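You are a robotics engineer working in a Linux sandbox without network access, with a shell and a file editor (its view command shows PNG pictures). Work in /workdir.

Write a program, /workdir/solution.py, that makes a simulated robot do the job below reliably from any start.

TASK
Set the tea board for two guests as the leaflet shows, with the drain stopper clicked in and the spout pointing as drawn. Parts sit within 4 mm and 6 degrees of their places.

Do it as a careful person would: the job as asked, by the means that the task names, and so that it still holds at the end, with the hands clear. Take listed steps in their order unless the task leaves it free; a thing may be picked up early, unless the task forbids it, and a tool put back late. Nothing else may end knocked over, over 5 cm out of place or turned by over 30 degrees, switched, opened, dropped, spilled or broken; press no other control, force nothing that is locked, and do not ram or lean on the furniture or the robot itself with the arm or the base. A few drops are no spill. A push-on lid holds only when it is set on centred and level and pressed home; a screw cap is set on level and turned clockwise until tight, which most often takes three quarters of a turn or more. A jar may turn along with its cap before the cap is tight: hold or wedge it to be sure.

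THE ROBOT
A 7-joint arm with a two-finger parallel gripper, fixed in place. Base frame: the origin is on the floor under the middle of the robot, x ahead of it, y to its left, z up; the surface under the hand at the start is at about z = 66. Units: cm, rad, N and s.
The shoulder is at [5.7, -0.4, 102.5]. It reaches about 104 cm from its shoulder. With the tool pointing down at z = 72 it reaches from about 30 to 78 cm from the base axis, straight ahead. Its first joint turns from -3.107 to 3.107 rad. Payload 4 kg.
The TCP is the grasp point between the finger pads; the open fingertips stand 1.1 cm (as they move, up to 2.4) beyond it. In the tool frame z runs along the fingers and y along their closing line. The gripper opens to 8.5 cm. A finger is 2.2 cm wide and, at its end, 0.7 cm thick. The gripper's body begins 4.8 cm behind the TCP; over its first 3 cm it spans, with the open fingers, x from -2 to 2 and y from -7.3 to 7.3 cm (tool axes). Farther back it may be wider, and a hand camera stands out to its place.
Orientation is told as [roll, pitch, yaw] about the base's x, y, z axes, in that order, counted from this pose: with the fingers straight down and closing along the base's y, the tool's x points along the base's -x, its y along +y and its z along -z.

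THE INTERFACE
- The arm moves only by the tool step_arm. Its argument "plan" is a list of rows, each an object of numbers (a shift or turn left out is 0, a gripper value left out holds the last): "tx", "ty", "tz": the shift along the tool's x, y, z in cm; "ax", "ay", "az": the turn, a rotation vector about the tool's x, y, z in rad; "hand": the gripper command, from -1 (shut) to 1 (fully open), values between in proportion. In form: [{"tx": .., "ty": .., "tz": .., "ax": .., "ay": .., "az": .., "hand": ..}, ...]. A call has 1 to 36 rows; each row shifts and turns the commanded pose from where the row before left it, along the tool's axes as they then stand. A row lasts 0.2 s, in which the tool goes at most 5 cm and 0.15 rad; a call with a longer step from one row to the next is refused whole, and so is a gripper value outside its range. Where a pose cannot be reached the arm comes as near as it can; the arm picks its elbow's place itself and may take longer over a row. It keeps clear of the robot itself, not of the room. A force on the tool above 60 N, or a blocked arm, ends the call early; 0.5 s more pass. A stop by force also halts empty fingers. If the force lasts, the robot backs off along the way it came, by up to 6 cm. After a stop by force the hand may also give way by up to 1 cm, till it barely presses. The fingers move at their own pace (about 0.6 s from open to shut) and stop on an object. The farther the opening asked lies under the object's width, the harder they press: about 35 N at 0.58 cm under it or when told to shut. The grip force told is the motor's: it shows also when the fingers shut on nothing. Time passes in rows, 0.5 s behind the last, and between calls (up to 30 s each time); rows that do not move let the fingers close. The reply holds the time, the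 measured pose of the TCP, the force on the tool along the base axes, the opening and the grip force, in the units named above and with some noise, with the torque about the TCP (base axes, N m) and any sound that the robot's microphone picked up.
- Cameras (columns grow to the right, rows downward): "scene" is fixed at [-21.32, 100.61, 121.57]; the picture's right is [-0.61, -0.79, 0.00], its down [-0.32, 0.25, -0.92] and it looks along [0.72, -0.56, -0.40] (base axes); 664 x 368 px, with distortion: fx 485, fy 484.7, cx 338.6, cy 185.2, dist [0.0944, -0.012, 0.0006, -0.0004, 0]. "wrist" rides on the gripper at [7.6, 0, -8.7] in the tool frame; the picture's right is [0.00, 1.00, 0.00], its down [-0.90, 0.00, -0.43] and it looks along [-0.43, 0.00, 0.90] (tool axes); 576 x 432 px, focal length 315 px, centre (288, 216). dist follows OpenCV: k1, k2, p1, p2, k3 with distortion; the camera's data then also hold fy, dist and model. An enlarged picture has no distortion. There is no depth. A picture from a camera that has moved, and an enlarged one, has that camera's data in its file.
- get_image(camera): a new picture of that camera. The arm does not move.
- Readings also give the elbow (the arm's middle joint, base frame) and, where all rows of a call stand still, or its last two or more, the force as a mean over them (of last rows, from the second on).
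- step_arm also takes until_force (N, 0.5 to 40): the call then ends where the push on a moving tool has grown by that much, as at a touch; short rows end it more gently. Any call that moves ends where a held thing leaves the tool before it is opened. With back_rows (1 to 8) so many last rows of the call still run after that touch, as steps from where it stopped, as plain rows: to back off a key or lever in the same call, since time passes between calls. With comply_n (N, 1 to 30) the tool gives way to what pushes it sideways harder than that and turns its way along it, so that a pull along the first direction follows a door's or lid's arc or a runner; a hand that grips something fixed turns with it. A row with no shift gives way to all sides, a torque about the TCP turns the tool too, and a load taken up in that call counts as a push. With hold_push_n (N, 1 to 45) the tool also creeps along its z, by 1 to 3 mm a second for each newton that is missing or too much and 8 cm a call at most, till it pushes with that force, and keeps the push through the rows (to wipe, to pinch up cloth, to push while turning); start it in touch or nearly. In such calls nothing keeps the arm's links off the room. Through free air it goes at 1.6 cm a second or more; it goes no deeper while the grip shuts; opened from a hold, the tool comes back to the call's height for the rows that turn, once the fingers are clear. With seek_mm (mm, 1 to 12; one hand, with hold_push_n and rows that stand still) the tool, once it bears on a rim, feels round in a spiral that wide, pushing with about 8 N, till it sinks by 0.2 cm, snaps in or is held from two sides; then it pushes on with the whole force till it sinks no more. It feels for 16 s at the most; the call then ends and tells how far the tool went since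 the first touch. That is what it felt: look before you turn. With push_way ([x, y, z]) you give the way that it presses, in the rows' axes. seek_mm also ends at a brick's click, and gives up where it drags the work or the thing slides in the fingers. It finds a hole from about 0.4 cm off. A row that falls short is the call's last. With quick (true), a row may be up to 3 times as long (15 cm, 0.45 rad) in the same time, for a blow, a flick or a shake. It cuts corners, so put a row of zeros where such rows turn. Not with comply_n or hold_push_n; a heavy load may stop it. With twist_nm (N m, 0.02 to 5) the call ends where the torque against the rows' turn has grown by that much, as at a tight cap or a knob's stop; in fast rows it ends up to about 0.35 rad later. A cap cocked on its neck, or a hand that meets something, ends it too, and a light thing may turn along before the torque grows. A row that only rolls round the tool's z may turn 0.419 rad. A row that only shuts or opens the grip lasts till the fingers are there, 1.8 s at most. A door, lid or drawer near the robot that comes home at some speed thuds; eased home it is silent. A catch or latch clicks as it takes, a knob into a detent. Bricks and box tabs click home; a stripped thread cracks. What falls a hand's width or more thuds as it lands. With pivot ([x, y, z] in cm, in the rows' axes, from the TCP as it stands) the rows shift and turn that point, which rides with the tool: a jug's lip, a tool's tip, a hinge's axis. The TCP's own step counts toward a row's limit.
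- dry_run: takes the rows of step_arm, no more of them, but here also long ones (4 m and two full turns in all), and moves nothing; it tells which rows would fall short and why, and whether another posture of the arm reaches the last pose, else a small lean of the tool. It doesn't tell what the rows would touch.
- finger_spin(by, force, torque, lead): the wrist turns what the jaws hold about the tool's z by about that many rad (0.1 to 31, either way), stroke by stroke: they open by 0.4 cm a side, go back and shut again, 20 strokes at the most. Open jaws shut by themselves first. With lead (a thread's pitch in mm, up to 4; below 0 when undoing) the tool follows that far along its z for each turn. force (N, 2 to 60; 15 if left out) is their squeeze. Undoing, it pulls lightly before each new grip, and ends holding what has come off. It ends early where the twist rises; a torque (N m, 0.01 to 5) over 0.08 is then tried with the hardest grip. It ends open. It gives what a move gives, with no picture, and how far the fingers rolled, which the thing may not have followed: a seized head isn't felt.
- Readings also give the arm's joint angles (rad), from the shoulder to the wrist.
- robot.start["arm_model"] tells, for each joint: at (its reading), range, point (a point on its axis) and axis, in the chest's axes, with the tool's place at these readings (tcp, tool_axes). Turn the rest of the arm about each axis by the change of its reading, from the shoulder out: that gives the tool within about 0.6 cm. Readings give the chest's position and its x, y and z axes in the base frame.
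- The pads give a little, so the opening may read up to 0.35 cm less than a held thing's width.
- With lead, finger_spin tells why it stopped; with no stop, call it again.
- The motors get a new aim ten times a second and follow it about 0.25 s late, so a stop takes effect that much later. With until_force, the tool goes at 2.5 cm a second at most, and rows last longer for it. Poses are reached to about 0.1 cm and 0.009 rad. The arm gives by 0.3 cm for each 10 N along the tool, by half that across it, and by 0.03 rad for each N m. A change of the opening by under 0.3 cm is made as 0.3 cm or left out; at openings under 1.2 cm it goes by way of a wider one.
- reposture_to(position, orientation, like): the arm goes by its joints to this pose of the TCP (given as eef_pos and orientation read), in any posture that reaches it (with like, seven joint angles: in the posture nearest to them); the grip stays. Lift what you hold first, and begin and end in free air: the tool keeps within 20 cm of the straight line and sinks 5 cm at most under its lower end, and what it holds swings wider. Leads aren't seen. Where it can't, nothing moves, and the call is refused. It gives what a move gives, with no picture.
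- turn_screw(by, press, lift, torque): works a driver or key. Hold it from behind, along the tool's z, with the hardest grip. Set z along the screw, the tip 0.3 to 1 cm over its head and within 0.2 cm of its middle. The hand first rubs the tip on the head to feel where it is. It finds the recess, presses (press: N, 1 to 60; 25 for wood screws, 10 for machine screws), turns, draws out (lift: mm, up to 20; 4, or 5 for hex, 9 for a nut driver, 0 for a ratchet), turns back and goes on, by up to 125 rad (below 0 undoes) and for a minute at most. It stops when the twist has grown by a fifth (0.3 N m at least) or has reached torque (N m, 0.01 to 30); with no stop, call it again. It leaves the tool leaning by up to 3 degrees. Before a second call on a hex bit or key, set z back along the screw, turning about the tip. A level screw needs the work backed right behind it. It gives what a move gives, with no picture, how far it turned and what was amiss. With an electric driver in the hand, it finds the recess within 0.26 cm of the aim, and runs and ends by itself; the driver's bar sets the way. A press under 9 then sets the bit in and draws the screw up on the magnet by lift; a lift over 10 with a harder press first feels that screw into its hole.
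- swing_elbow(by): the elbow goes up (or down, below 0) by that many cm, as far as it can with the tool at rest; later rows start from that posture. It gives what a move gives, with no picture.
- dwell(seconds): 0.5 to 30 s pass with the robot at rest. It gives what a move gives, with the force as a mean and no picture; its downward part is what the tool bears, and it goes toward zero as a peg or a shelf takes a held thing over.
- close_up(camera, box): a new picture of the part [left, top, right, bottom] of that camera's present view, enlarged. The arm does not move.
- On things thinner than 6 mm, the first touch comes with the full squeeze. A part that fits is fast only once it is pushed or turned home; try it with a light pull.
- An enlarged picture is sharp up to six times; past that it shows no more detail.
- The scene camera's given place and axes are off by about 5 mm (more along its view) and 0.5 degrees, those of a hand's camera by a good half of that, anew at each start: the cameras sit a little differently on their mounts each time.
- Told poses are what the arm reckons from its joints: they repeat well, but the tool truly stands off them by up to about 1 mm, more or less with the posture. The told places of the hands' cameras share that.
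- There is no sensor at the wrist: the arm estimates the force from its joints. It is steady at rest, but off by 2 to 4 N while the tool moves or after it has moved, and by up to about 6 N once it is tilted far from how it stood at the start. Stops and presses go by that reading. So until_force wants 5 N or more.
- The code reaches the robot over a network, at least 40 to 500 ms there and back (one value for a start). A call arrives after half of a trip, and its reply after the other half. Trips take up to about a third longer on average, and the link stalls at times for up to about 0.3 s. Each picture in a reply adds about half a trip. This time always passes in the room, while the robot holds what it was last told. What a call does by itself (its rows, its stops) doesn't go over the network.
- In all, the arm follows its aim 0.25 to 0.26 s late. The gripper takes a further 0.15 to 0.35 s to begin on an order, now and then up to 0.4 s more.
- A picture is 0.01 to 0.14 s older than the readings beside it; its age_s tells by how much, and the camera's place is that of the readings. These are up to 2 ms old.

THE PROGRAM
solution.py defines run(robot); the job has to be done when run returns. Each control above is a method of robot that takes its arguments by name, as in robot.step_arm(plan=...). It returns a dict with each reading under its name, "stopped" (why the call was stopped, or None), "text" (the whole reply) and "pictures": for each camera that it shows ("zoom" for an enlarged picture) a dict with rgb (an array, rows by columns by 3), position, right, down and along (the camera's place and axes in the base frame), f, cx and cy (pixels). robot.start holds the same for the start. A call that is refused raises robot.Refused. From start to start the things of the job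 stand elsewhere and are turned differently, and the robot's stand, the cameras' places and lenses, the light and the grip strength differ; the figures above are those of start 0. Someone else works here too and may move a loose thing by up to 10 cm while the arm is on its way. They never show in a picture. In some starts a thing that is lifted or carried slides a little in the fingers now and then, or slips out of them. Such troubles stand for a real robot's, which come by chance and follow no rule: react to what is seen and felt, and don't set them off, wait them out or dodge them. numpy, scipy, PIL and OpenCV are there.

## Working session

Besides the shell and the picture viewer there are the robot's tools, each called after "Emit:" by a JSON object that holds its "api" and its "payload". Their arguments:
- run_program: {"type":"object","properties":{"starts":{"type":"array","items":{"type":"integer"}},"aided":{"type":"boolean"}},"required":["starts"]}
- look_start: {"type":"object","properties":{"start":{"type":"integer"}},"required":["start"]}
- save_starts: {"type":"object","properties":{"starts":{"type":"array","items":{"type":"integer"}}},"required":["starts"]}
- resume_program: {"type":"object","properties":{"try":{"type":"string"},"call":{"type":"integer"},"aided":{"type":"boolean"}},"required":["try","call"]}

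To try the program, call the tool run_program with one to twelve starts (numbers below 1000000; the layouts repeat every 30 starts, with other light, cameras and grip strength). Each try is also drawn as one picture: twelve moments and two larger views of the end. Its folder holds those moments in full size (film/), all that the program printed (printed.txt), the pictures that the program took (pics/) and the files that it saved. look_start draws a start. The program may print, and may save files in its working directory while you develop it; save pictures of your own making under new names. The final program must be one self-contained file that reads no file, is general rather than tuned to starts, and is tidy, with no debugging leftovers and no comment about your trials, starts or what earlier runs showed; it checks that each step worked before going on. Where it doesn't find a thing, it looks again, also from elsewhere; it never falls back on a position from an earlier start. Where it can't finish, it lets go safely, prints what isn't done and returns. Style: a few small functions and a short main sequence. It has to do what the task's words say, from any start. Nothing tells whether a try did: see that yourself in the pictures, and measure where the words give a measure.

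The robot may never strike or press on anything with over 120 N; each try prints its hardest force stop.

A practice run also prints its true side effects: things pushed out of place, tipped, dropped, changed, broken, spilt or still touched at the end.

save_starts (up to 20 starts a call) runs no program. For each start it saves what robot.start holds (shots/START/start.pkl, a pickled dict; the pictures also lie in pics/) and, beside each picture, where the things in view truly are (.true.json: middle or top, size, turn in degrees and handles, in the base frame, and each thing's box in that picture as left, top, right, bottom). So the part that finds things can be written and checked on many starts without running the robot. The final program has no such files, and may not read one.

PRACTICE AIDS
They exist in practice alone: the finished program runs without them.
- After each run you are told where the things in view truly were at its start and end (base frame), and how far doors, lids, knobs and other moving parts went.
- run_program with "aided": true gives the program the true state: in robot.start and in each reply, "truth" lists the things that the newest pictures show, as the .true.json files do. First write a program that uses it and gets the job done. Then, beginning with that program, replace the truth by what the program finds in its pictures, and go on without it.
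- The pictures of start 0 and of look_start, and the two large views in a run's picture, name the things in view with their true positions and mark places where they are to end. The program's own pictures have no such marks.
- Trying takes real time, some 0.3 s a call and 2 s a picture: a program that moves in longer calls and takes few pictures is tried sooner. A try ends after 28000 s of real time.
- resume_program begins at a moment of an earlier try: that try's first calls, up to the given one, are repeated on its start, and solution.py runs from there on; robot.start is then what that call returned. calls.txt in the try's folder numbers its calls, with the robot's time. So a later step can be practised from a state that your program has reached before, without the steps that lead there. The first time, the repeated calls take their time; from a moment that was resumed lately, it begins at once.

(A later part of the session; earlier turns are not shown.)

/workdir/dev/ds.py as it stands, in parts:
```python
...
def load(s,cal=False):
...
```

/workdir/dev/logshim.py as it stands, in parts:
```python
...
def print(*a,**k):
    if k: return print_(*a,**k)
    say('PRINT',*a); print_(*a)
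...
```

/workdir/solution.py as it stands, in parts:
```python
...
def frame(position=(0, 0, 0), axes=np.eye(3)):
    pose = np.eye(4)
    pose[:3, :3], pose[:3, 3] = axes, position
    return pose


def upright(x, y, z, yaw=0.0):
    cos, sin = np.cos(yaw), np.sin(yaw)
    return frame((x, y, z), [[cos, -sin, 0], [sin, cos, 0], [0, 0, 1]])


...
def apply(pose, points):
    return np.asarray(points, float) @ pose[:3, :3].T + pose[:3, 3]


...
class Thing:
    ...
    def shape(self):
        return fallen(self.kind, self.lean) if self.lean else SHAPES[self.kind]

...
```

```bash
cd /workdir && ls runs/033_start23 runs/033_start23/film | head -40; for s in 20 21 22 23 24 25 26 27 28 29; do echo "== $s"; cat runs/033_start$s/printed.txt; done; head -30 runs/033_start23/calls.txt
```

```text
runs/033_start23:
calls.txt
film
film.png
pics
printed.txt
solution.py

runs/033_start23/film:
00_0s.png
01_36s.png
02_80s.png
03_104s.png
04_134s.png
05_171s.png
06_206s.png
07_259s.png
08_324s.png
09_402s.png
10_478s.png
11_569s.png
== 20
== 21
== 22
== 23
the grate slipped out of the fingers
the wide cup is not where it was
== 24
the teapot slipped out of the fingers
== 25
== 26
== 27
the teapot is not where it was
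the wide cup does not sit right
== 28
the grate is not where it was
== 29
the grate is not where it was
the coaster slipped out of the fingers
1 1.0 s step_arm
2 9.7 s reposture_to
3 10.5 s step_arm
4 10.5 s get_image
5 12.4 s step_arm
6 12.5 s get_image
7 14.4 s step_arm
8 14.5 s get_image
9 23.6 s step_arm
10 23.7 s get_image
11 27.2 s step_arm
12 27.2 s get_image
13 30.8 s step_arm
14 30.9 s get_image
15 33.9 s step_arm
16 34.0 s get_image
17 36.0 s step_arm
18 36.0 s get_image
19 37.9 s step_arm
20 38.0 s get_image
21 39.8 s step_arm
22 39.9 s get_image
23 41.5 s step_arm
24 41.6 s get_image
25 43.4 s step_arm
26 43.5 s get_image
27 45.3 s step_arm
28 45.4 s get_image
29 47.3 s step_arm
30 47.4 s get_image
```

View /workdir/runs/033_start29/film.png

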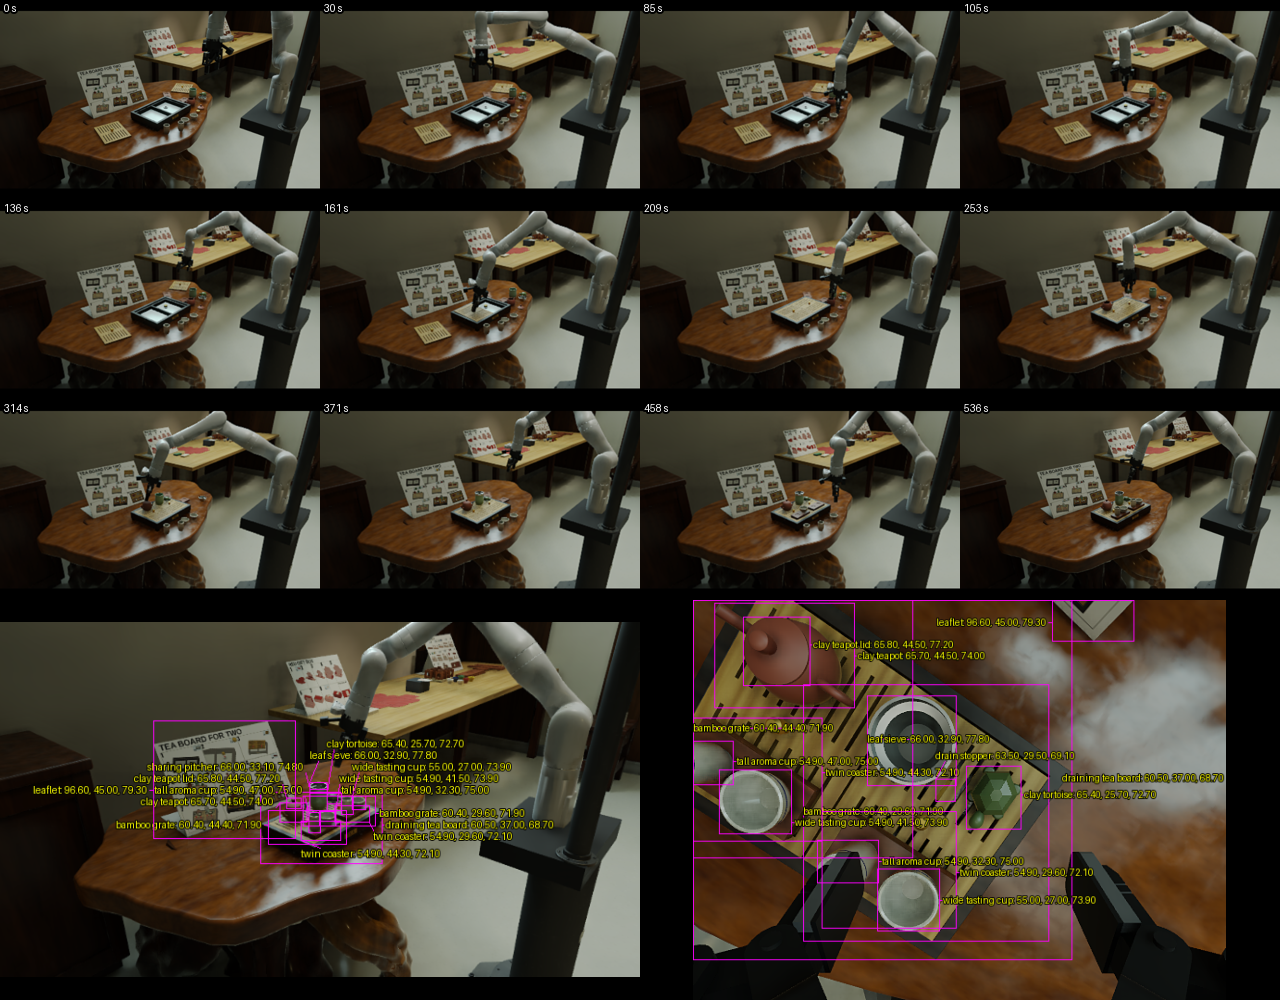

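```bash
cd /workdir && cat > dev/score_final.py <<'EOF'
import numpy as np
# board; grates(2); coasters(2); tall(2); wide(2); teapot; lid; pitcher; sieve; tortoise; stopper  (x, y, z[, yaw])
D = {
20: dict(b=(50.5,37), grate=[(50.4,29.6,71.9,90),(50.4,44.4,71.9,90)], coaster=[(44.8,29.7,72.1,-90),(44.9,44.4,72.1,90)], tall=[(44.9,32.5,75),(44.9,47.1,75)], wide=[(45,41.7,73.9),(44.9,27,73.9)], teapot=[(55.8,44.6,74,-90)], lid=[(55.8,44.6,77.2)], pitcher=[(56.1,33,74.8)], sieve=[(56.1,33,77.8)], tortoise=[(55.5,25.7,72.7,-90)], stopper=[]),
21: dict(b=(55.5,27), grate=[(55.4,19.6,71.9,-90),(55.4,34.4,71.9,-90)], coaster=[(49.8,34.3,72.1,-90),(49.9,19.6,72.1,90)], tall=[(49.9,22.3,75),(49.9,37,75)], wide=[(49.9,31.7,73.9),(49.9,16.9,73.9)], teapot=[(60.7,34.6,74,-91)], lid=[(60.7,34.6,77.2)], pitcher=[(61,23,74.8)], sieve=[(61.1,23,77.8)], tortoise=[(60.4,15.7,72.7,-90)], stopper=[(58.5,19.5,69.1)]),
22: dict(b=(60.5,32), grate=[(60.4,24.6,71.9,90),(60.4,39.4,71.9,-90)], coaster=[(54.8,39.3,72.1,90),(54.9,24.7,72.1,90)], tall=[(54.9,42.2,75),(55,27.4,75)], wide=[(54.9,36.7,73.9),(54.9,22,73.9)], teapot=[(65.9,39.6,74,-90)], lid=[(65.8,39.7,77.2)], pitcher=[(66.1,27.9,74.8)], sieve=[(66.1,28,77.8)], tortoise=[(65.5,20.6,72.7,-90)], stopper=[(63.5,24.5,69.1)]),
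23: dict(b=(55.5,42), grate=[(55.4,34.7,71.9,-90),(55.6,49.4,71.9,-90)], coaster=[(50,49.4,72.1,90),(49.9,34.8,72.1,-90)], tall=[(50,52.1,75),(49.9,37.6,75)], wide=[(49.9,32.1,73.9),(50.1,46.7,73.9)], teapot=[(60.7,49.6,74,-91)], lid=[(60.7,49.6,77.2)], pitcher=[(61,38,74.8)], sieve=[(61,38.1,77.8)], tortoise=[(60.5,30.7,72.7,-90)], stopper=[(58.5,34.5,69.1)]),
24: dict(b=(55.5,27), grate=[(55.4,19.6,71.9,90),(55.4,34.4,71.9,90)], coaster=[(49.9,19.7,72.1,-90),(49.8,34.4,72.1,90)], tall=[(49.9,37.1,75),(49.8,22.5,75)], wide=[(49.9,31.6,73.9),(49.9,17,73.9)], teapot=[(60.7,34.5,74,-90)], lid=[(60.6,34.6,77.2)], pitcher=[(61.1,23.1,74.8)], sieve=[(61.1,23.1,77.8)], tortoise=[(60.5,15.8,72.7,-90)], stopper=[(58.5,19.5,69.1)]),
25: dict(b=(55.5,42), grate=[(55.4,34.7,71.9,-90),(55.4,49.4,71.9,-90)], coaster=[(49.9,49.3,72.1,-90),(49.9,34.8,72.1,90)], tall=[(49.9,52.1,75),(49.8,37.4,75)], wide=[(50,32.1,73.9),(49.9,46.6,73.9)], teapot=[(60.7,49.6,74,-90)], lid=[(60.7,49.5,77.2)], pitcher=[(61,38,74.8)], sieve=[(61,38,77.8)], tortoise=[(60.5,30.7,72.7,-89)], stopper=[(58.5,34.5,69.1)]),
26: dict(b=(55.5,32), grate=[(55.4,24.6,71.9,90),(55.5,39.4,71.9,-90)], coaster=[(49.9,24.7,72.1,-90),(49.9,39.3,72.1,90)], tall=[(49.9,27.3,75),(50,42,75)], wide=[(50,36.6,73.9),(49.9,21.9,73.9)], teapot=[(60.6,39.5,74,-90)], lid=[(60.6,39.5,77.2)], pitcher=[(61.1,28,74.8)], sieve=[(61.1,28,77.8)], tortoise=[(60.4,20.7,72.7,-90)], stopper=[(58.5,24.5,69.1)]),
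27: dict(b=(55.5,27), grate=[(55.5,19.6,71.9,90),(55.5,34.4,71.9,-90)], coaster=[(49.8,19.5,72.1,90),(50,34.3,72.1,90)], tall=[(49.9,22.2,75),(50,37,75)], wide=[(50,31.6,73.9),(49.9,16.9,73.9)], teapot=[(60.7,34.6,74,-90)], lid=[(60.7,34.6,77.2)], pitcher=[(61,23,74.8)], sieve=[(61,23.1,77.8)], tortoise=[(60.4,15.7,72.7,-90)], stopper=[(58.5,19.5,69.1)]),
28: dict(b=(65.5,32), grate=[(65.4,24.6,71.9,90),(65.4,39.4,71.9,-90)], coaster=[(59.9,39.3,72.1,-90),(60,24.7,72.1,-90)], tall=[(60,27.3,75),(59.9,42.1,75)], wide=[(60,22,73.9),(60,36.7,73.9)], teapot=[(70.8,39.5,74,-90)], lid=[(70.9,39.4,77.2)], pitcher=[(71,28.1,74.8)], sieve=[(71,28,77.8)], tortoise=[(70.5,20.6,72.7,-90)], stopper=[(68.5,24.5,69.1)]),
29: dict(b=(60.5,37), grate=[(60.4,29.6,71.9,90),(60.4,44.4,71.9,-90)], coaster=[(54.9,44.3,72.1,90),(54.9,29.6,72.1,90)], tall=[(54.9,32.3,75),(54.9,47,75)], wide=[(54.9,41.5,73.9),(55,27,73.9)], teapot=[(65.7,44.5,74,-92)], lid=[(65.8,44.5,77.2)], pitcher=[(66,33.1,74.8)], sieve=[(66,32.9,77.8)], tortoise=[(65.4,25.7,72.7,-90)], stopper=[(63.5,29.5,69.1)]),
}
P = dict(grate=([(-7.3,0),(7.3,0)],71.9), coaster=([(-7.3,-5.6),(7.3,-5.6)],72.1), tall=([(-10,-5.6),(4.6,-5.6)],75.0), wide=([(-4.6,-5.6),(10,-5.6)],73.9),
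         teapot=([(-7.58,5.2)],74.0), lid=([(-7.5,5.2)],77.2), pitcher=([(4,5.5)],74.8), sieve=([(4,5.5)],77.8), tortoise=([(11.3,4.85)],72.7), stopper=([(7.5,3)],69.1))
for s, d in D.items():
    bx, by = d['b']; errs = []; turn = 0
    for k, (spots, z) in P.items():
        used = set()
        for p in d[k]:
            e = [np.linalg.norm((p[0]-(bx+y), p[1]-(by-x), p[2]-z)) for x, y in spots]
            used.add(int(np.argmin(e))); errs.append((round(min(e),2), k))
            if len(p) > 3:
                per = 180 if k in ('grate','coaster') else 360
                turn = max(turn, abs((p[3]+90+per/2) % per - per/2))
        assert len(used) == len(d[k])
    print(s, max(errs), 'worst turn', turn)
EOF
python3 dev/score_final.py; grep -n -i "snap\|click" runs/033_start20/calls.txt | head; cmp solution.py runs/033_start20/solution.py && echo same
```

```text
20 (np.float64(0.15), 'tortoise') worst turn 0
21 (np.float64(0.14), 'grate') worst turn 1.0
22 (np.float64(0.22), 'lid') worst turn 0
23 (np.float64(0.22), 'wide') worst turn 1.0
24 (np.float64(0.18), 'tortoise') worst turn 0
25 (np.float64(0.15), 'tortoise') worst turn 1.0
26 (np.float64(0.14), 'grate') worst turn 0
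27 (np.float64(0.22), 'coaster') worst turn 0
28 (np.float64(0.22), 'lid') worst turn 0
29 (np.float64(0.14), 'grate') worst turn 2.0
same
```

View /workdir/runs/033_start20/film.png

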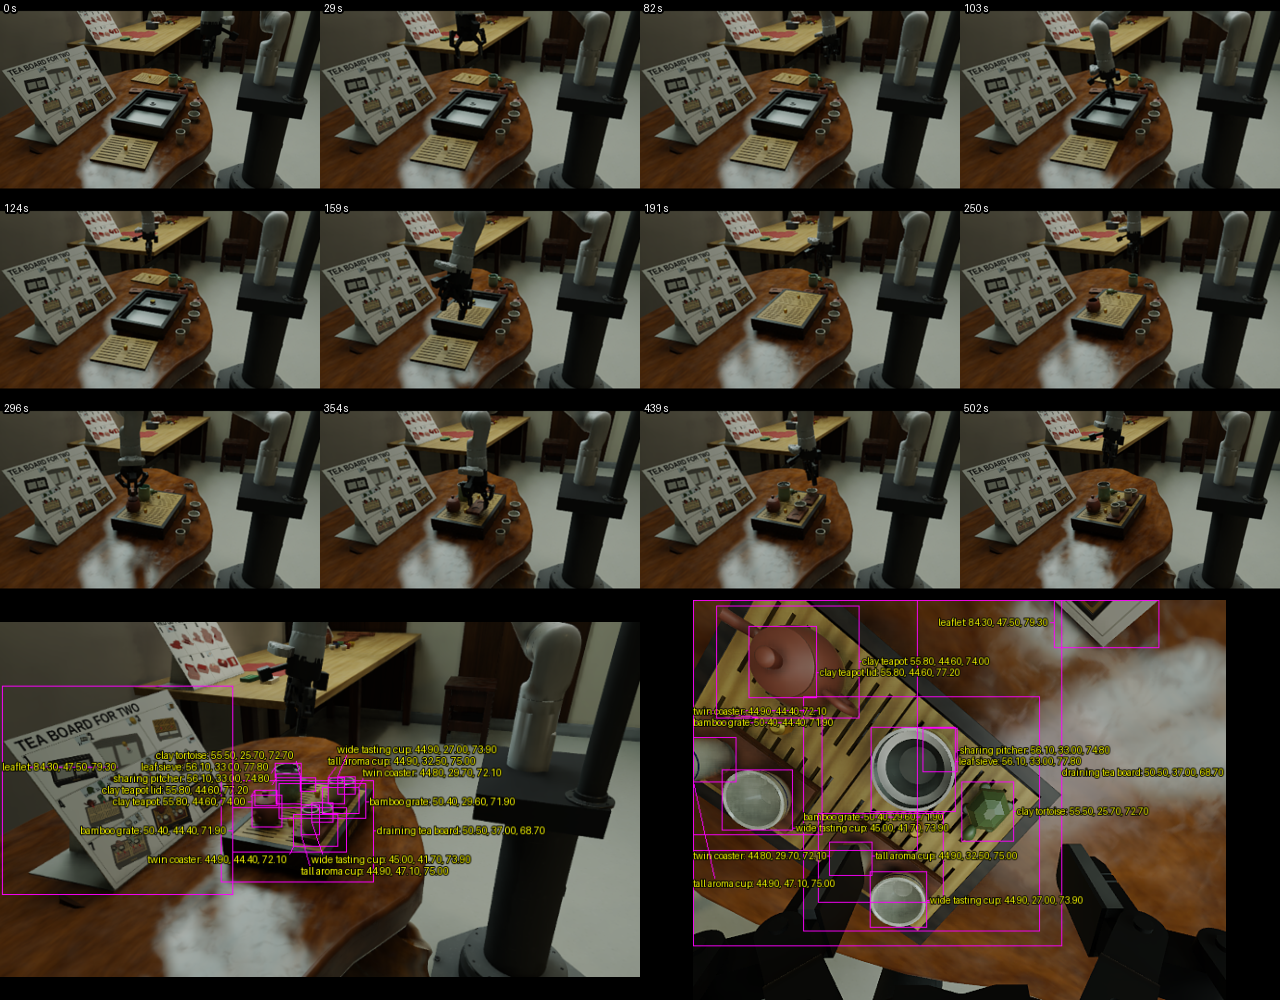

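```bash
cd /workdir && ls runs/033_start20/pics | head -50; ls runs/033_start20/pics | wc -l; cat runs/033_start20/pics/$(ls runs/033_start20/pics | grep json | sed -n 4p); sed -n 30,75p runs/033_start20/calls.txt | tr '\n' ';'
```

```text
000_scene.json
000_scene.png
000_wrist.json
000_wrist.png
005_wrist.json
005_wrist.png
007_wrist.json
007_wrist.png
009_wrist.json
009_wrist.png
012_wrist.json
012_wrist.png
014_wrist.json
014_wrist.png
017_wrist.json
017_wrist.png
019_wrist.json
019_wrist.png
021_wrist.json
021_wrist.png
024_wrist.json
024_wrist.png
026_wrist.json
026_wrist.png
029_wrist.json
029_wrist.png
031_wrist.json
031_wrist.png
033_wrist.json
033_wrist.png
036_wrist.json
036_wrist.png
039_wrist.json
039_wrist.png
042_wrist.json
042_wrist.png
049_wrist.json
049_wrist.png
058_wrist.json
058_wrist.png
070_wrist.json
070_wrist.png
073_wrist.json
073_wrist.png
080_wrist.json
080_wrist.png
088_wrist.json
088_wrist.png
091_wrist.json
091_wrist.png
150
{"position": [52.37, 25.45, 121.95], "right": [0.4807, -0.877, 0.0021], "down": [-0.8157, -0.448, -0.3659], "along": [0.3218, 0.1742, -0.9307], "f": 315.4, "cx": 288.0, "cy": 216.0, "age_s": 0.032}30 46.4 s get_image;31 81.7 s step_arm;32 81.8 s get_image;33 83.7 s step_arm;34 85.1 s step_arm;35 85.2 s get_image;36 87.3 s step_arm;37 89.0 s step_arm;38 90.4 s step_arm;39 97.7 s step_arm;40 97.8 s get_image;41 99.1 s step_arm;42 100.3 s step_arm;43 102.4 s step_arm;44 103.4 s step_arm;45 105.0 s step_arm;46 106.4 s step_arm;47 107.6 s step_arm;48 107.7 s get_image;49 109.4 s step_arm;50 111.0 s step_arm;51 113.3 s step_arm;52 116.9 s step_arm;53 118.7 s step_arm;54 119.9 s step_arm;55 123.5 s step_arm;56 124.9 s step_arm;57 125.0 s get_image;58 126.6 s step_arm;59 128.1 s step_arm;60 128.2 s get_image;61 130.4 s step_arm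;62 131.8 s step_arm;63 133.2 s step_arm;64 140.6 s step_arm;65 140.7 s get_image;66 148.6 s step_arm;67 150.5 s step_arm;68 151.9 s step_arm;69 153.5 s step_arm;70 154.5 s step_arm;71 156.1 s step_arm;72 156.2 s get_image;73 159.0 s step_arm;74 159.1 s get_image;75 160.9 s step_arm;
```

```bash
cd /workdir && export OMP_NUM_THREADS=1 && cat > dev/t_leaf_final.py <<'EOF'
import json, glob, sys, numpy as np, cv2
sys.path.insert(0, '/workdir')
import solution as S
L = {20:(84.3,47.5,-89),21:(83.4,38.2,-85),22:(85.6,45.5,-91),23:(88.6,51.5,-92),24:(86.9,32.2,-97),25:(85.8,52.5,-90),26:(90.5,34.5,-76),27:(89.2,33.6,-72),28:(99.1,43.1,-96),29:(96.6,45,-97)}
tiles = []
for s,(x,y,a) in L.items():
    pose = S.upright(x,y,66,np.radians(a)) @ S.frame((0,-9.7,0))
    us, vs = np.meshgrid(np.linspace(-8,22,480), np.linspace(12,-1,208))
    pts = S.apply(pose, np.stack([us, .454*vs, .891*vs], -1).reshape(-1,3))
    best = None
    for j in sorted(glob.glob(f'runs/033_start{s}/pics/*_wrist.json')):
        c = json.load(open(j)); R = np.c_[c['right'],c['down'],c['along']]
        l = (pts - c['position']) @ R
        if l[:,2].min() < 5: continue
        uv = c['f']*l[:,:2]/l[:,2:] + (c['cx'],c['cy'])
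        inside = ((uv[:,0]>0)&(uv[:,0]<576)&(uv[:,1]>0)&(uv[:,1]<300)).mean()
        g = uv.reshape(208,480,2).astype(np.float32)
        area = cv2.contourArea(np.array([g[0,0],g[0,-1],g[-1,-1],g[-1,0]]))
        if inside > .97 and (best is None or area > best[0]): best = (area, j, g)
    im = cv2.remap(cv2.imread(best[1][:-4]+'png'), best[2], None, cv2.INTER_CUBIC)
    im = np.clip(im*(200/np.percentile(im,80)),0,255).astype(np.uint8)
    cv2.putText(im, str(s), (4,20), 0, .7, (0,0,255), 2); tiles.append(im)
a = cv2.imread('runs/033_start20/pics/049_wrist.png'); b = cv2.imread('runs/033_start20/pics/070_wrist.png')
tiles += [cv2.resize(a[100:350],(480,208)), cv2.resize(b[100:350],(480,208))]
cv2.imwrite('m_leaf_final.png', np.vstack([np.hstack(tiles[k:k+3]) for k in range(0,12,3)]))
EOF
python3 dev/t_leaf_final.py; rm -rf __pycache__
```

```text
(no output)
```

View /workdir/m_leaf_final.png

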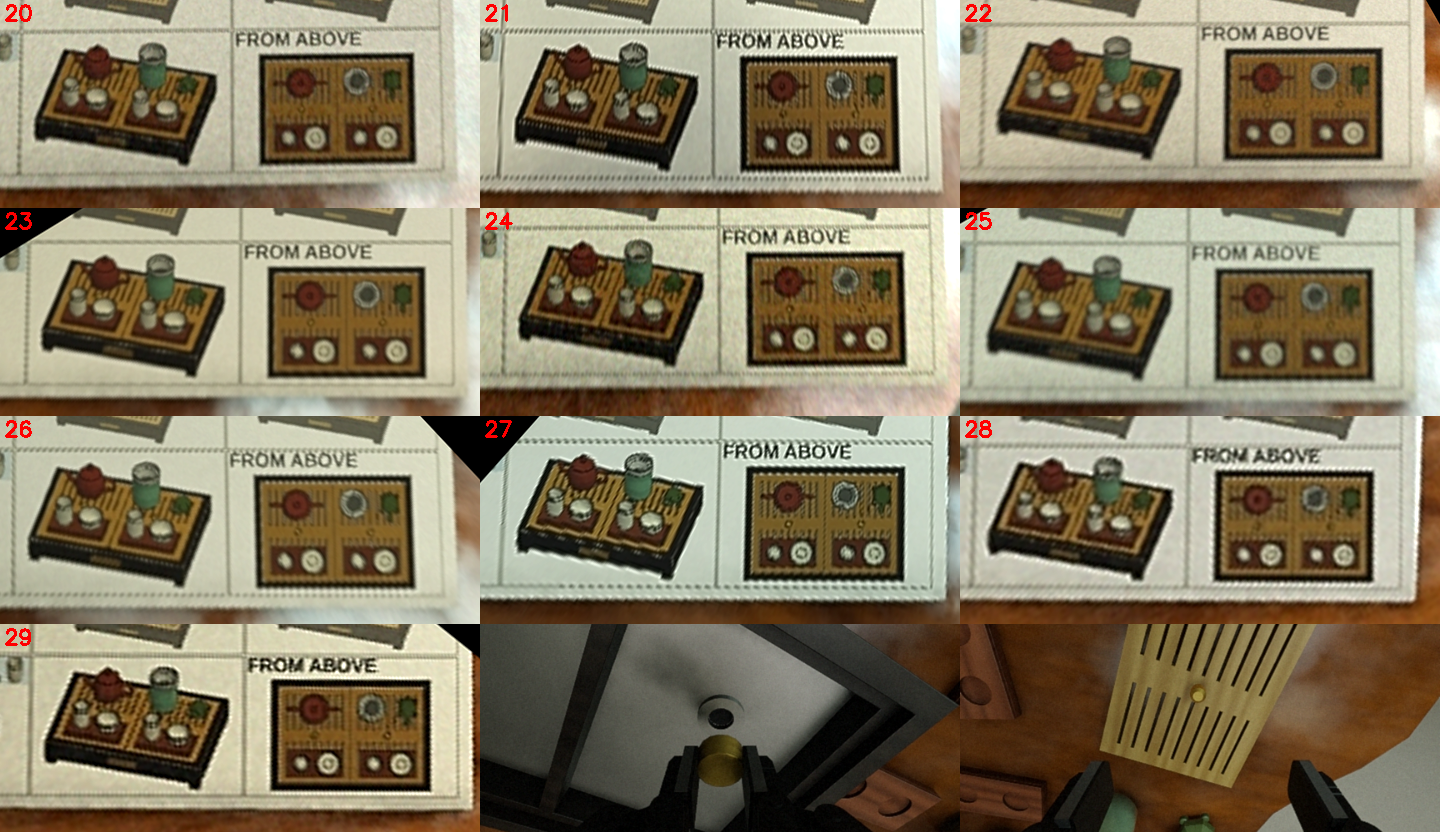

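```bash
cd /workdir && python3 -c "
import cv2, numpy as np
d='runs/033_start20/'
a=[cv2.imread(d+'pics/058_wrist.png'), cv2.imread(d+'pics/080_wrist.png')]
f=cv2.imread(d+'film/04_124s.png'); h,w=f.shape[:2]
a.append(cv2.resize(f[int(h*.42):int(h*.75),int(w*.32):int(w*.62)],(576,432),interpolation=cv2.INTER_CUBIC))
cv2.imwrite('m_stop20.png', np.clip(np.hstack(a)*1.5,0,255).astype(np.uint8))"; python3 -m pyflakes solution.py 2>/dev/null; grep -n "open(\|truth\|imwrite\|pickle" solution.py; cmp solution.py runs/033_start29/solution.py && echo unchanged
```

```text
unchanged
```

View /workdir/m_stop20.png

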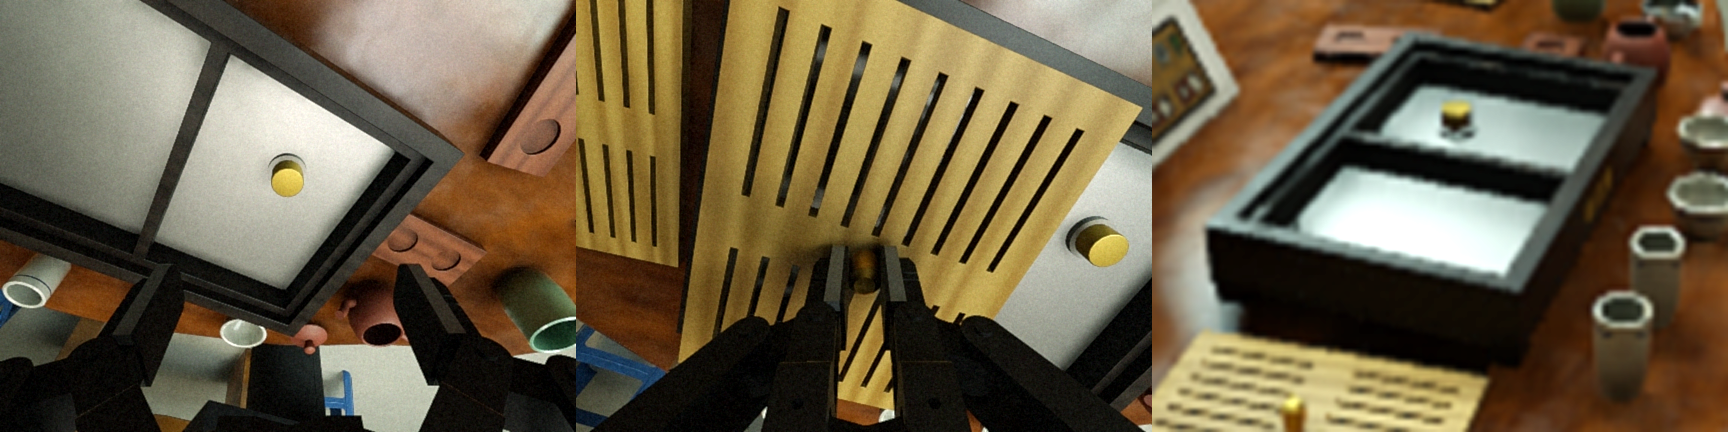

